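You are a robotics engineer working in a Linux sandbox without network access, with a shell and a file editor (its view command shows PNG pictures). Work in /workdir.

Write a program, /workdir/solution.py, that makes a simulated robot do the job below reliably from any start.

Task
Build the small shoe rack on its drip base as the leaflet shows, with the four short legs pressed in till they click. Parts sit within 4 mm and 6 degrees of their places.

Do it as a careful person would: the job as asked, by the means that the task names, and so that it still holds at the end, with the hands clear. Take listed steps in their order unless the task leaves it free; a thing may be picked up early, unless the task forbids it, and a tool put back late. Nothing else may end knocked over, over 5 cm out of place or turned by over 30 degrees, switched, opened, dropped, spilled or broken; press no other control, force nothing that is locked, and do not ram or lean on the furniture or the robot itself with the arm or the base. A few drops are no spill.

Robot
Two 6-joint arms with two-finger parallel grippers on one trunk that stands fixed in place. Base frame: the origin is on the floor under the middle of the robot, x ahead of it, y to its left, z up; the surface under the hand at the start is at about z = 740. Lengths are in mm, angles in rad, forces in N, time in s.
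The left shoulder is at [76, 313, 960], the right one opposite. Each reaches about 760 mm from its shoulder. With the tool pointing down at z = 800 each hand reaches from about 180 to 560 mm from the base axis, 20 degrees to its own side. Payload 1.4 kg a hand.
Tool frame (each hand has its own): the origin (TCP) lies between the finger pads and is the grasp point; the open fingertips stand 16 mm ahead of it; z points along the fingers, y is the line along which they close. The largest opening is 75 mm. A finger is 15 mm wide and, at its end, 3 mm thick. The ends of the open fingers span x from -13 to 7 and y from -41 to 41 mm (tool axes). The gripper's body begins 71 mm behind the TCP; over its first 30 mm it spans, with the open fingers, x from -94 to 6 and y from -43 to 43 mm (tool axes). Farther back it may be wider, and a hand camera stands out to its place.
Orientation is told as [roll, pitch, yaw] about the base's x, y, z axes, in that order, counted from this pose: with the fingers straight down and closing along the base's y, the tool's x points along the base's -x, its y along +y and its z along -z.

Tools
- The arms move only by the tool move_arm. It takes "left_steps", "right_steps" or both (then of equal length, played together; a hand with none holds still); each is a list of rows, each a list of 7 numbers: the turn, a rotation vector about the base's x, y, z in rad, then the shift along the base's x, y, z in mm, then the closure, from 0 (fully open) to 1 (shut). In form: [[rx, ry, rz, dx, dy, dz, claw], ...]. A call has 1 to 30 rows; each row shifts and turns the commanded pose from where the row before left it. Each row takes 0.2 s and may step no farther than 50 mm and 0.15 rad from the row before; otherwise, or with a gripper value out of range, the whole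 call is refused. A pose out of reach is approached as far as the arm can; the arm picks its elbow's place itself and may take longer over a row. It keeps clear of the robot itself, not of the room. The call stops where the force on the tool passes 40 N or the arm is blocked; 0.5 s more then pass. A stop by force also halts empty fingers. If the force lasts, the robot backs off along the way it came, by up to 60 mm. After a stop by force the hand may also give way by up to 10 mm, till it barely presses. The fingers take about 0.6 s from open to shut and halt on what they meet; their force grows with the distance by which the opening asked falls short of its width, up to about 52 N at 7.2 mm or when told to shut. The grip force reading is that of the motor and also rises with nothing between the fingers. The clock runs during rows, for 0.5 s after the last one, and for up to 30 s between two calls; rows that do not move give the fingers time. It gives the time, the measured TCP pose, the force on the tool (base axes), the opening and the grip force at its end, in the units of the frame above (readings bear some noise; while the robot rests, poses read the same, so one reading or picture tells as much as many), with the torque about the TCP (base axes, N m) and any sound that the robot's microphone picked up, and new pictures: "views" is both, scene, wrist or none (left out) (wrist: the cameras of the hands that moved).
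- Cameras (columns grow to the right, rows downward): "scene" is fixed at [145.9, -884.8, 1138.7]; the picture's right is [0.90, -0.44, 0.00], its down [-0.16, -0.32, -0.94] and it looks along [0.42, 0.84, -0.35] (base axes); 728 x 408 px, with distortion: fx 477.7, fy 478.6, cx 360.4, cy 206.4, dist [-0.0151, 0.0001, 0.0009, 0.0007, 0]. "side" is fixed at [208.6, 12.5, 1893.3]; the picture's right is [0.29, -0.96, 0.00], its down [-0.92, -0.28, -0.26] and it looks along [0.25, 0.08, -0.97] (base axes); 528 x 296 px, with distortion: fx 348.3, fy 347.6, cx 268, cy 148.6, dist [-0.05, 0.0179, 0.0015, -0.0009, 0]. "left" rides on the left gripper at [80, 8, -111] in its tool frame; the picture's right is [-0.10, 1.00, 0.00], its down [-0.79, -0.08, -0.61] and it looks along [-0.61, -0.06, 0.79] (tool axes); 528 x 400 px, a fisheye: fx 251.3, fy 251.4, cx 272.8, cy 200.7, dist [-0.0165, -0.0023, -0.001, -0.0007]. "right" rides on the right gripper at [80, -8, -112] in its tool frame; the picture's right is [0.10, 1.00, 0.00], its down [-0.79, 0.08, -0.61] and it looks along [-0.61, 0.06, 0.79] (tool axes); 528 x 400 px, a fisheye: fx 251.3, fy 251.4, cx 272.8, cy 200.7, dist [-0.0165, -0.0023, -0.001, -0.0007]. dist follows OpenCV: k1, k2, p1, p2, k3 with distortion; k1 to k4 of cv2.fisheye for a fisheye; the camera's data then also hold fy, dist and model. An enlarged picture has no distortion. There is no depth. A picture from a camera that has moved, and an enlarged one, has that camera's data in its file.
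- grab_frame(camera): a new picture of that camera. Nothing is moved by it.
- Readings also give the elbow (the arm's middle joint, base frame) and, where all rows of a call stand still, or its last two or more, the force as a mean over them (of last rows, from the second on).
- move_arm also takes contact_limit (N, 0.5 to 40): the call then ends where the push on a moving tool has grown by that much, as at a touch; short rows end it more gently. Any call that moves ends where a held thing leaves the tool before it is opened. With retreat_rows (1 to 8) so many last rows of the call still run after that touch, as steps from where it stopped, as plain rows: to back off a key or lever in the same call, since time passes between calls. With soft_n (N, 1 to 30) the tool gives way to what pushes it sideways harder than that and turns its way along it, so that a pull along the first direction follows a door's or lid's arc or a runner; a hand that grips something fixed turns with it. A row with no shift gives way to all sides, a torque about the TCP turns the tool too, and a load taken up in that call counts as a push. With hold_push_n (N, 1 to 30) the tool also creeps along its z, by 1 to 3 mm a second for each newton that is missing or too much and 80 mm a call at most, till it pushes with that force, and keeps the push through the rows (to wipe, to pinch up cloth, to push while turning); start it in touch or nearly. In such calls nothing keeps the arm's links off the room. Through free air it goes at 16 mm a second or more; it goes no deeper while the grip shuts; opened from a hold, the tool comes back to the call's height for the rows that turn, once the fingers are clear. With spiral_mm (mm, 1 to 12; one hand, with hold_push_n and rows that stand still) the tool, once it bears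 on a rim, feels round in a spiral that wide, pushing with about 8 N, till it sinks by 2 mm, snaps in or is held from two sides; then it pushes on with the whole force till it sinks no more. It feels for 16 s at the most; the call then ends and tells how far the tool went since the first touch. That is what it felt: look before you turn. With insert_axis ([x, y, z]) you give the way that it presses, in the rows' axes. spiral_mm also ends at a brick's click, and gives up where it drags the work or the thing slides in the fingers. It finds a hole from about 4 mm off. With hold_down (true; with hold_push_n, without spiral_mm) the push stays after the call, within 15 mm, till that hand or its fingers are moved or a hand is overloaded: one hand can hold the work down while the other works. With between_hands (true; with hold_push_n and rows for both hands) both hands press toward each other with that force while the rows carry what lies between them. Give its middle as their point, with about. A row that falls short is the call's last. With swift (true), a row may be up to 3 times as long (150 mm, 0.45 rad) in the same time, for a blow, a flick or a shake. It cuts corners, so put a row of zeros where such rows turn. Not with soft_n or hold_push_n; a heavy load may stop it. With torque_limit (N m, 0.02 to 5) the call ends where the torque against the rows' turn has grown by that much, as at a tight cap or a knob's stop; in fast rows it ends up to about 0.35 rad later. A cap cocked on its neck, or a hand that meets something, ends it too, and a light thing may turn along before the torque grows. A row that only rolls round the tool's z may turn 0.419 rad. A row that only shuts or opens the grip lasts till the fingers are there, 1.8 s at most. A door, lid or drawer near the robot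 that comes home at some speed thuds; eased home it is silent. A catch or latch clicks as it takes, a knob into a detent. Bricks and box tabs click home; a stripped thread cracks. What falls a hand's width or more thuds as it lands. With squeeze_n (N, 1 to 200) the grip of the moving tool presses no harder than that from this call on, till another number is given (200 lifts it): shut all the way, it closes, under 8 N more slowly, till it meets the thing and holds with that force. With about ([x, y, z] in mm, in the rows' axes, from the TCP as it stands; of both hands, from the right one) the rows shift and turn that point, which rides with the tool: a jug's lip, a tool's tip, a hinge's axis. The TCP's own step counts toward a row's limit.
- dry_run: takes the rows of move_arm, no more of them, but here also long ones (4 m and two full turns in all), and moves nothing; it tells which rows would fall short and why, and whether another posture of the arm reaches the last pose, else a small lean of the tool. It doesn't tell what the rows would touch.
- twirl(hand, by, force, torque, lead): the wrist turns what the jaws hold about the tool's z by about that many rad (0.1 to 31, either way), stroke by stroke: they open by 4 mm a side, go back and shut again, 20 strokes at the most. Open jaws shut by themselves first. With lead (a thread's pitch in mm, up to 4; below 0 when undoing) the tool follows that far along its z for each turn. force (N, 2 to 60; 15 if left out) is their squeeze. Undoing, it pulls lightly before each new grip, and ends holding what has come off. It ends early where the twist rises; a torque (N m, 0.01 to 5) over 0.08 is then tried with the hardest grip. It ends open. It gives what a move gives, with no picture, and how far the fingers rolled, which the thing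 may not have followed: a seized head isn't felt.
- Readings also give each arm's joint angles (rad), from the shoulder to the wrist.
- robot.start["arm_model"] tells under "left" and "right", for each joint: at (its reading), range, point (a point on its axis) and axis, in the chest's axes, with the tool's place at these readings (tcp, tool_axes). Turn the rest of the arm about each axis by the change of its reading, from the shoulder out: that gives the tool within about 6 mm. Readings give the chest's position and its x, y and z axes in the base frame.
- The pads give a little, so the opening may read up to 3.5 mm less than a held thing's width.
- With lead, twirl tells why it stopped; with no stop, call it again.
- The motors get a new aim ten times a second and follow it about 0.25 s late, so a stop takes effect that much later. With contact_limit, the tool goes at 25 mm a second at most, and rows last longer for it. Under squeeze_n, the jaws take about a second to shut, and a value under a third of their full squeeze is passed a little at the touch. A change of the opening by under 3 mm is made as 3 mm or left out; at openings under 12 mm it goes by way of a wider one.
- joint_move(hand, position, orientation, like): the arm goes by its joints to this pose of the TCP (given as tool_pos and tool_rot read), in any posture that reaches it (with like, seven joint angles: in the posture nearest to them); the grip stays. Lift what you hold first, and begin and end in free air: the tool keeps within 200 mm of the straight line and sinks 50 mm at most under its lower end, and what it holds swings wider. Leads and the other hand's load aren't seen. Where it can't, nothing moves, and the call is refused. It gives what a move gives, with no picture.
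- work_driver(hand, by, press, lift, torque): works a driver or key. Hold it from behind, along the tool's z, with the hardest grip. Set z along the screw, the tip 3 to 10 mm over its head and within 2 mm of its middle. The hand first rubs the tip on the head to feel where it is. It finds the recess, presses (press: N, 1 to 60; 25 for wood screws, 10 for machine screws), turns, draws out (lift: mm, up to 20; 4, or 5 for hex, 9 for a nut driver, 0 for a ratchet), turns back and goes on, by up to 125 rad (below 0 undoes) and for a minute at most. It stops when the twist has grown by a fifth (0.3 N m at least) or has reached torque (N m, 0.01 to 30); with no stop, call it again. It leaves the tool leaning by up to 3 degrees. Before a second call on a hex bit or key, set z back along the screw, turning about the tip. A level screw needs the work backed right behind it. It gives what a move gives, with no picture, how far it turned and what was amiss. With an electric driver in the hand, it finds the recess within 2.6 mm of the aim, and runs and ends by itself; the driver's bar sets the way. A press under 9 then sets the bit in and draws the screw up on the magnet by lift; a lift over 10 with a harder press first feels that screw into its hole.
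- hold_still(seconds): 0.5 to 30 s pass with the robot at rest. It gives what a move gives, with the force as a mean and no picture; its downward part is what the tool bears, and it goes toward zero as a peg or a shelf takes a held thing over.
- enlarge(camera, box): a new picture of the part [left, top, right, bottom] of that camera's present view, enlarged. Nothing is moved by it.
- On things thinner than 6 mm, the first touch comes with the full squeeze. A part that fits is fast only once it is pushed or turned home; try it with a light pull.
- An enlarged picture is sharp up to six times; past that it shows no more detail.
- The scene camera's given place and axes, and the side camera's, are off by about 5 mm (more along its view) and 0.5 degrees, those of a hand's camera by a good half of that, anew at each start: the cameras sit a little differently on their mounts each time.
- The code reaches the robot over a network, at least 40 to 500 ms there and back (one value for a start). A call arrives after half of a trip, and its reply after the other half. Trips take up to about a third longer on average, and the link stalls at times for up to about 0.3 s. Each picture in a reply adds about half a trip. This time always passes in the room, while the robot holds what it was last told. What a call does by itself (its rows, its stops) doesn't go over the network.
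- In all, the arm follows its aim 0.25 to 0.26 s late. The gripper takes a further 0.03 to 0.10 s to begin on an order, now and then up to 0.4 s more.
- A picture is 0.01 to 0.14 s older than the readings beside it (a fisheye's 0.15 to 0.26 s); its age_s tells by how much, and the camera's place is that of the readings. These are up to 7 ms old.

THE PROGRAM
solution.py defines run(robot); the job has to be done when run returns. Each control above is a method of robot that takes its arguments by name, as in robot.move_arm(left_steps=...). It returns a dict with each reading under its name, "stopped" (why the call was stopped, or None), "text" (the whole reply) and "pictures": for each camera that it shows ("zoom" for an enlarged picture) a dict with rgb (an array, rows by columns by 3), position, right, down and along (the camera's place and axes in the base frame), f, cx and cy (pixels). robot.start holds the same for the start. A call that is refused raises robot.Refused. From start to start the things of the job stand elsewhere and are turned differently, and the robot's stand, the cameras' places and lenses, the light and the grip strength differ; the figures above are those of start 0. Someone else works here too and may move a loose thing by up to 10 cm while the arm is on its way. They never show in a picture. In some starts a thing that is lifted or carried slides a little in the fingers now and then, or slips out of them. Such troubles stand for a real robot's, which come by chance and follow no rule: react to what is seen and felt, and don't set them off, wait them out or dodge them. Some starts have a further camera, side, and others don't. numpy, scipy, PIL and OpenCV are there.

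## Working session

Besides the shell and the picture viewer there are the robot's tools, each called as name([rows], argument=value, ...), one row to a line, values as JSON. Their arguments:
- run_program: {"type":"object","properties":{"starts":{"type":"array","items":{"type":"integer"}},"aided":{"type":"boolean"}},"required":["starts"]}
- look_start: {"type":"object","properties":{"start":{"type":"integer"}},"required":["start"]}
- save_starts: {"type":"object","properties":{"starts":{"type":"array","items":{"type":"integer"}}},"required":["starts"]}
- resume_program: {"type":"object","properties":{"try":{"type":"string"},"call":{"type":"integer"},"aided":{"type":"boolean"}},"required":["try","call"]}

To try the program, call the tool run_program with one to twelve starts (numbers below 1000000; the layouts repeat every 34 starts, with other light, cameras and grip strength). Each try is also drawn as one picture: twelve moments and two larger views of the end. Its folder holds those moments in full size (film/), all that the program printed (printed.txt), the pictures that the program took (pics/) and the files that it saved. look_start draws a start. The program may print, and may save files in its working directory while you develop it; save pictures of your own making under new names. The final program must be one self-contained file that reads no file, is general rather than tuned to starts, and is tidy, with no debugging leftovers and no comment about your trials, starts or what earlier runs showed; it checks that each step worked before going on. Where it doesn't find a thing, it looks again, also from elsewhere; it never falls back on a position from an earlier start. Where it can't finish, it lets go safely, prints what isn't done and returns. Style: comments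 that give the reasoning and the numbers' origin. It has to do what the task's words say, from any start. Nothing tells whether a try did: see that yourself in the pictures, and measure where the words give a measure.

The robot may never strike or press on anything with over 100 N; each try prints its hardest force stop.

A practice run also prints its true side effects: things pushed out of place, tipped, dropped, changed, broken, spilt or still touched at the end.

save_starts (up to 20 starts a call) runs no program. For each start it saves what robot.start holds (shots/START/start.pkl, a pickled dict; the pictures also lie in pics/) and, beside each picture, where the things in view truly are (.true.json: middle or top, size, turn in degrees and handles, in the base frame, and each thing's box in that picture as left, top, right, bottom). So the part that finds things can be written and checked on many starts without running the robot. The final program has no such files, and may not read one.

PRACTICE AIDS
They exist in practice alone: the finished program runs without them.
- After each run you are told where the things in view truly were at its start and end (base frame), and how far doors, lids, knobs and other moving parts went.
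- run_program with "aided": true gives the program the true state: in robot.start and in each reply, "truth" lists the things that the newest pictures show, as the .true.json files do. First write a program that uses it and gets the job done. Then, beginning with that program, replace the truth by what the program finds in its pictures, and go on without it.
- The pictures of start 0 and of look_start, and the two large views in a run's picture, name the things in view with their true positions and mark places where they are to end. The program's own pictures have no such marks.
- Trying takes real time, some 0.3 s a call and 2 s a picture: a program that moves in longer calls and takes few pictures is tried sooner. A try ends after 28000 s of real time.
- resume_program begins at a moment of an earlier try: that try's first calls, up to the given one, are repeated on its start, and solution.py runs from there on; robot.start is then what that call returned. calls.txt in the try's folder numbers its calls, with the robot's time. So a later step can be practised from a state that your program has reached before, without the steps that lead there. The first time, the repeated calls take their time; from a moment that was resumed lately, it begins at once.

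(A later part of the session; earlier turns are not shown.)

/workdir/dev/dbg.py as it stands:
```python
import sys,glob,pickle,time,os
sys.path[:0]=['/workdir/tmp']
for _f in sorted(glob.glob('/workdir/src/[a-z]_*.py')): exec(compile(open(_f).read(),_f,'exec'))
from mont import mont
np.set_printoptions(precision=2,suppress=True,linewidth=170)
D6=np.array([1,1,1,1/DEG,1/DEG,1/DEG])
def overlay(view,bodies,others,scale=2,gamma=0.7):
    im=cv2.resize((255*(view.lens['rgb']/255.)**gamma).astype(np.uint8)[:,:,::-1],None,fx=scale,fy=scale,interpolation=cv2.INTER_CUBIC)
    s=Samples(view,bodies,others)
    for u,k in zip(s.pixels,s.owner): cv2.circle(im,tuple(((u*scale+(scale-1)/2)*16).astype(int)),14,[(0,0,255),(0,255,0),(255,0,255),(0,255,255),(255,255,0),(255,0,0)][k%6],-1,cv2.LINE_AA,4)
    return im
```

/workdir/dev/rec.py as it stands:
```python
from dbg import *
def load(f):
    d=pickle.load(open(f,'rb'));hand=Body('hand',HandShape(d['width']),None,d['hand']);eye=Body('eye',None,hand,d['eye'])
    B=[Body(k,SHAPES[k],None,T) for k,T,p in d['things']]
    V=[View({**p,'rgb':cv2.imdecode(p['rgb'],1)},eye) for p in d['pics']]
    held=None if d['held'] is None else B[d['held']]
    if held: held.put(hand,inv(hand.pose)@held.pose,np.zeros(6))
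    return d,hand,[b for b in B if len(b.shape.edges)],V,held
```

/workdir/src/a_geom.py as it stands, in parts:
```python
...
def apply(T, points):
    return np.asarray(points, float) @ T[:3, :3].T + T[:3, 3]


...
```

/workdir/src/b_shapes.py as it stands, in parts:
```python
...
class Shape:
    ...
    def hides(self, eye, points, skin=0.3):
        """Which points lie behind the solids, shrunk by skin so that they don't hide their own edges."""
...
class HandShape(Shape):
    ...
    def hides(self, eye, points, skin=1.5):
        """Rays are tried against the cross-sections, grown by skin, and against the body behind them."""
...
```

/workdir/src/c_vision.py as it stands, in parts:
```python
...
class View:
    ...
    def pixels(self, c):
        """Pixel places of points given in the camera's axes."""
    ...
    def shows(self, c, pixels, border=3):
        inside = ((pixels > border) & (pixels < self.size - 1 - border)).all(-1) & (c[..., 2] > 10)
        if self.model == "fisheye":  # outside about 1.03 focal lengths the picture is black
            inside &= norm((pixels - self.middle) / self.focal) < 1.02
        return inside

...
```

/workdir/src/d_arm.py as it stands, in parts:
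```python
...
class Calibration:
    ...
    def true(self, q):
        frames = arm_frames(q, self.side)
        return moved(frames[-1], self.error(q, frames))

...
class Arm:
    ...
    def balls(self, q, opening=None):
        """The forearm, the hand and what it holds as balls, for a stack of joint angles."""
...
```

View /workdir/tmp/a.png

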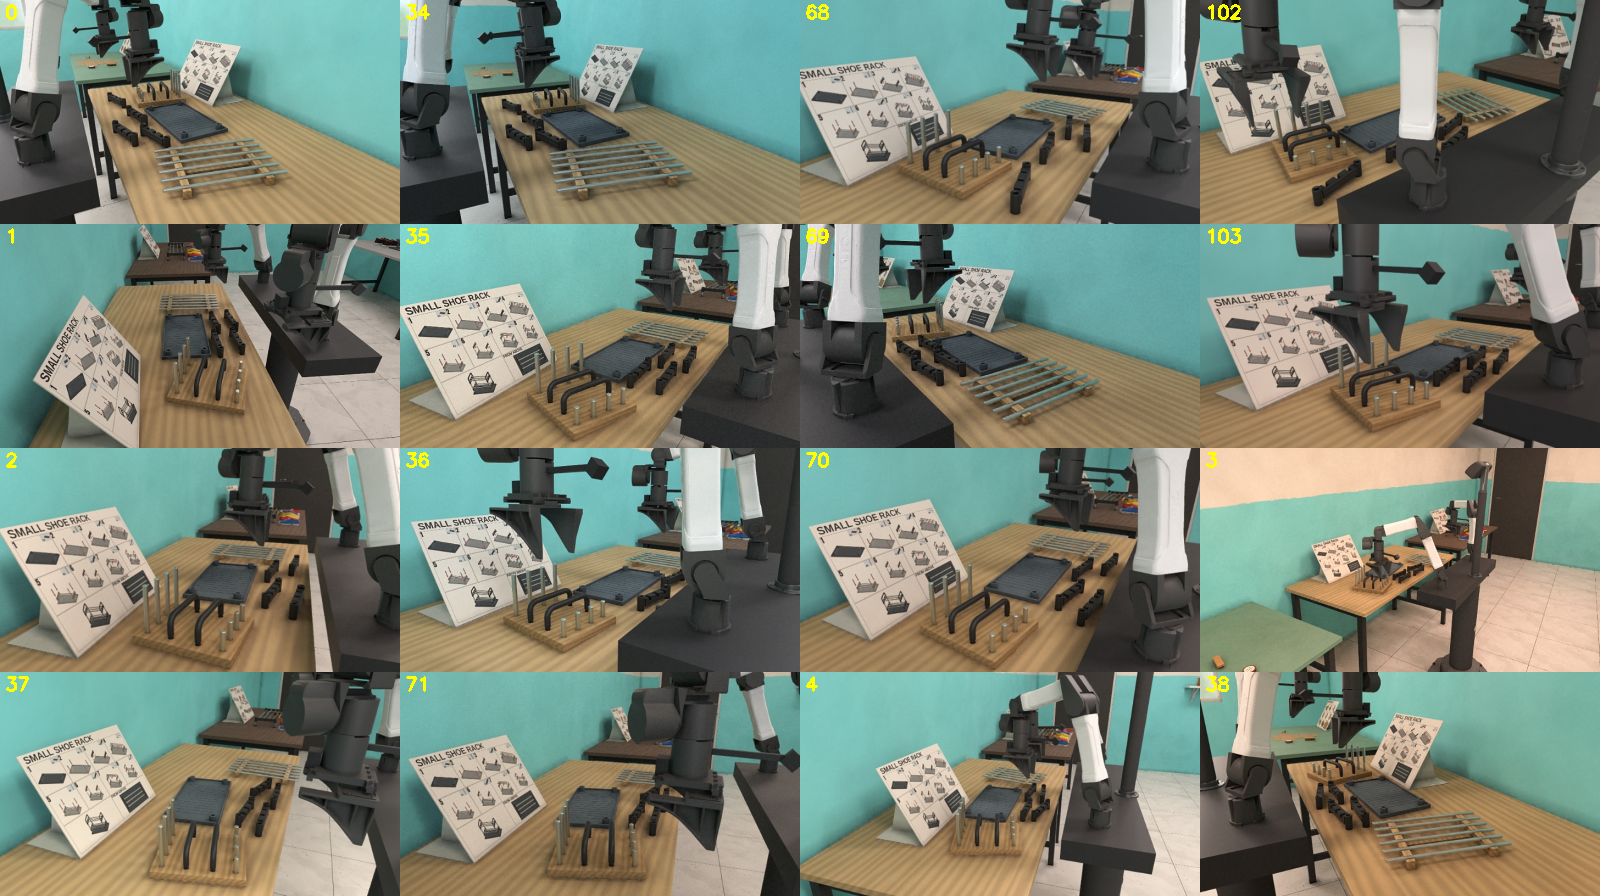

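View /workdir/tmp/b.png

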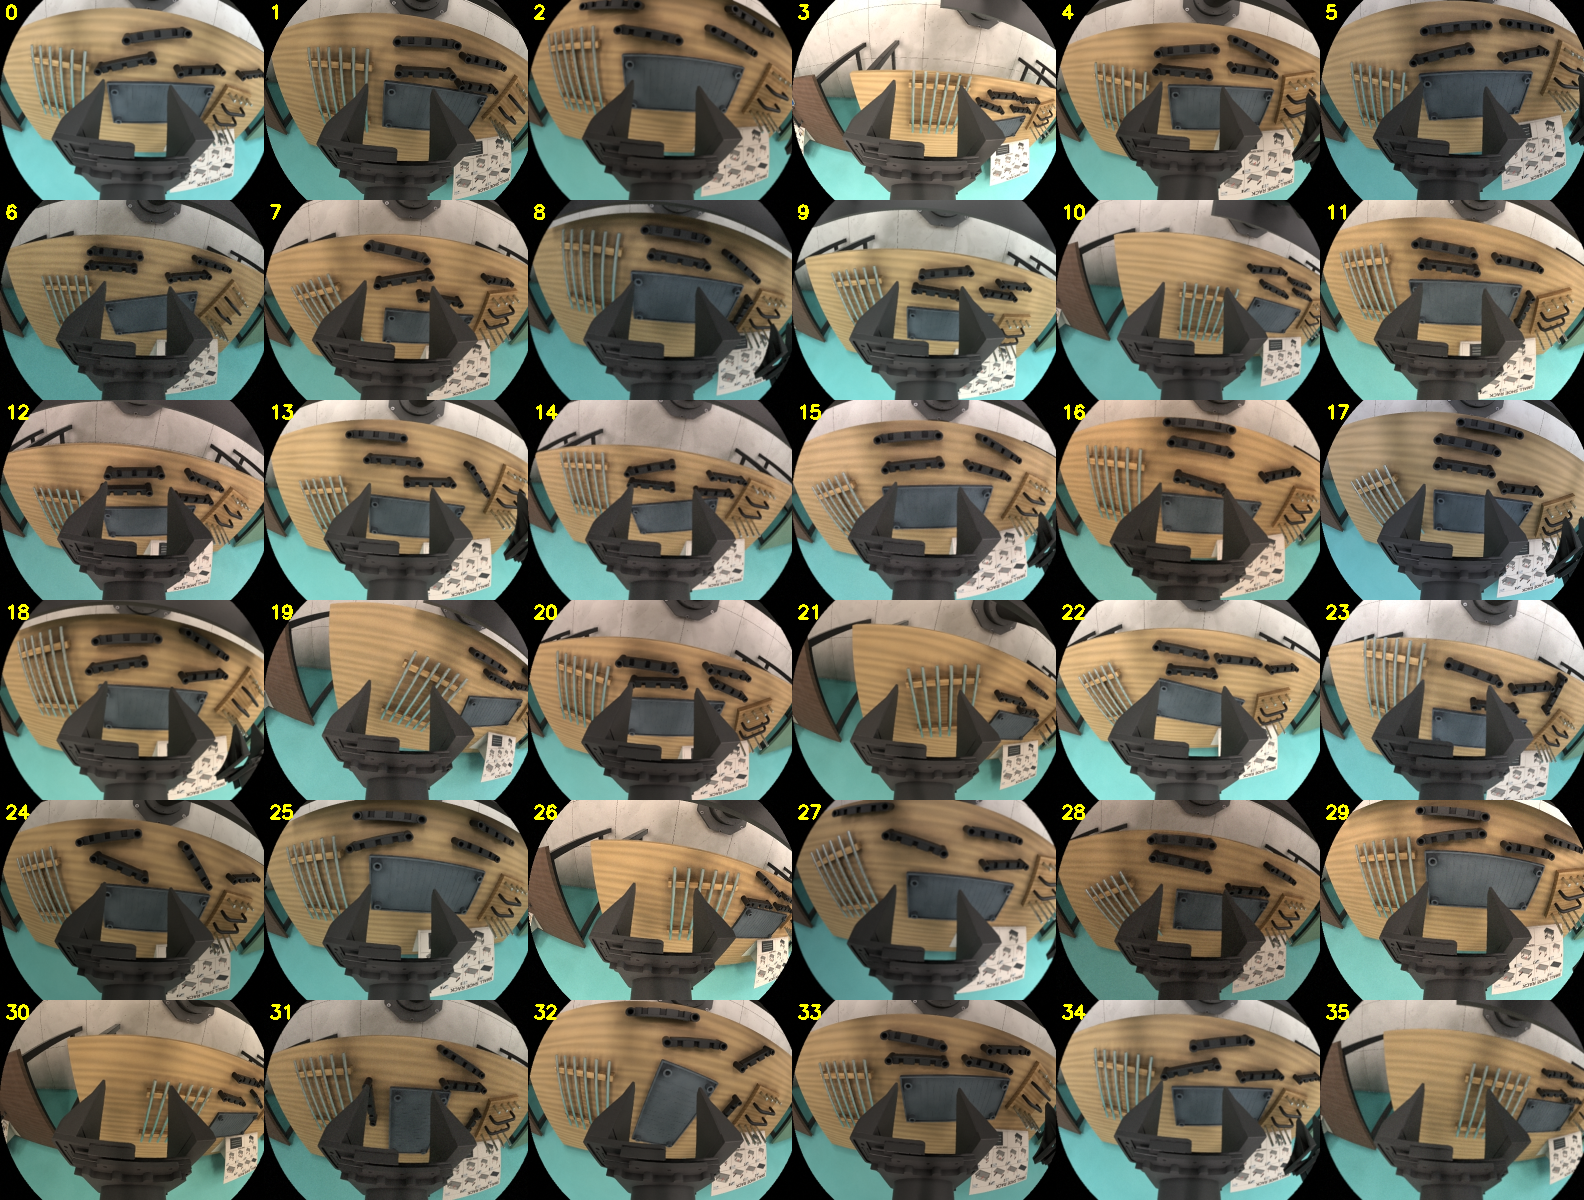

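```bash
cd /workdir/dev; export OMP_NUM_THREADS=1 OPENBLAS_NUM_THREADS=1; python3 -c "
import json,glob
for s in (0,34,68,102,1,35,69):
    T={}
    for f in glob.glob(f'/workdir/shots/{s}/pics/*.true.json'):
        for t in json.load(open(f))['things']: T[(t['name'],tuple(t['centre']))]=t
    print(s,[(k[1],t['yaw']) for k,t in sorted(T.items()) if k[0] in('drip base','hoop handle')])
"
cat > t17.py <<'E'
from rec import *
files=sorted(glob.glob('/workdir/runs/016_*/ov/*.pkl'))[::7]
R={}
for f in files:
    d,hand,B,V,held=load(f);v=V[0];eye=v.eye.pose
    g=np.array([[x,y,TABLE] for x in range(350,700,12) for y in range(-500,500,12)],float)
    def col(P,skip=None):
        c=apply(inv(eye),P);px=v.pixels(c);ok=v.shows(c,px)
        for b in B+[hand]:
            if b is not skip: ok&=~b.shape.hides(apply(inv(b.pose),eye[:3,3]),apply(inv(b.pose),P))
        px=px[ok].round().astype(int);return np.log(v.image[px[:,1],px[:,0]]+6)
    t=col(g)
    if len(t)<50: continue
    ref=np.median(t,0);R.setdefault('ref',[]).append([[ref.mean(),ref[2]-ref[0]]])
    feat=lambda c:np.c_[(c-ref).mean(1),(c-ref)[:,2]-(c-ref)[:,0]]/[1,ref[0]-ref[2]]
    R.setdefault('table',[]).append(feat(t))
    for b in B:
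        P=b.shape.balls[:,:3] if b.kind not in('base','holder') else np.array([[x,y,b.shape.boxes[0,1,2]] for x in range(-100,101,10) for y in range(-80,81,10)])
        R.setdefault(b.kind,[]).append(feat(col(apply(b.pose,P),b)))
for k,x in R.items():
    x=np.concatenate(x);print(k,len(x),'bright',np.percentile(x[:,0],[2,10,50,90,98]),'blue',np.percentile(x[:,1],[2,10,50,90,98]))
E
python3 t17.py
```

```text
0 [((527.0, 20.0, 754.0), -86.0), ((498.0, 335.0, 784.0), -6.0)]
34 [((527.0, 20.0, 754.0), -86.0), ((498.0, 335.0, 784.0), -6.0)]
68 [((527.0, 20.0, 754.0), -86.0), ((498.0, 335.0, 784.0), -6.0)]
102 [((527.0, 20.0, 754.0), -86.0), ((498.0, 335.0, 784.0), -6.0)]
1 [((512.0, 48.0, 754.0), -90.0), ((411.0, 402.0, 784.0), -18.0)]
35 [((512.0, 48.0, 754.0), -90.0), ((411.0, 402.0, 784.0), -18.0)]
69 [((512.0, 48.0, 754.0), -90.0), ((411.0, 402.0, 784.0), -18.0)]
ref 51 bright [4.51 4.64 4.8  4.98 5.03] blue [-0.66 -0.64 -0.48 -0.39 -0.33]
table 25709 bright [-0.73 -0.36  0.    0.21  0.4 ] blue [-0.37 -0.18 -0.02  0.61  0.85]
base 10361 bright [-0.72 -0.56 -0.35 -0.2  -0.12] blue [0.91 0.95 1.23 1.46 1.59]
bar 938 bright [-2.44 -1.8  -1.13 -0.66 -0.36] blue [0.26 0.44 0.8  1.08 1.38]
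holder 3865 bright [-0.58 -0.28 -0.08  0.1   0.24] blue [-0.63 -0.38 -0.17  0.    0.26]
leg 268 bright [-1.01 -0.78 -0.35 -0.04  0.41] blue [-0.17  0.16  0.81  1.17  1.28]
post 769 bright [-0.87 -0.47 -0.25  0.    0.21] blue [-0.08  0.1   0.71  1.17  1.39]
handle 819 bright [-1.79 -1.45 -0.9  -0.42  0.01] blue [-0.56  0.21  0.71  0.91  1.06]
rod 3304 bright [-0.53 -0.13  0.12  0.41  0.55] blue [-0.04  0.59  0.97  1.58  2.13]
```

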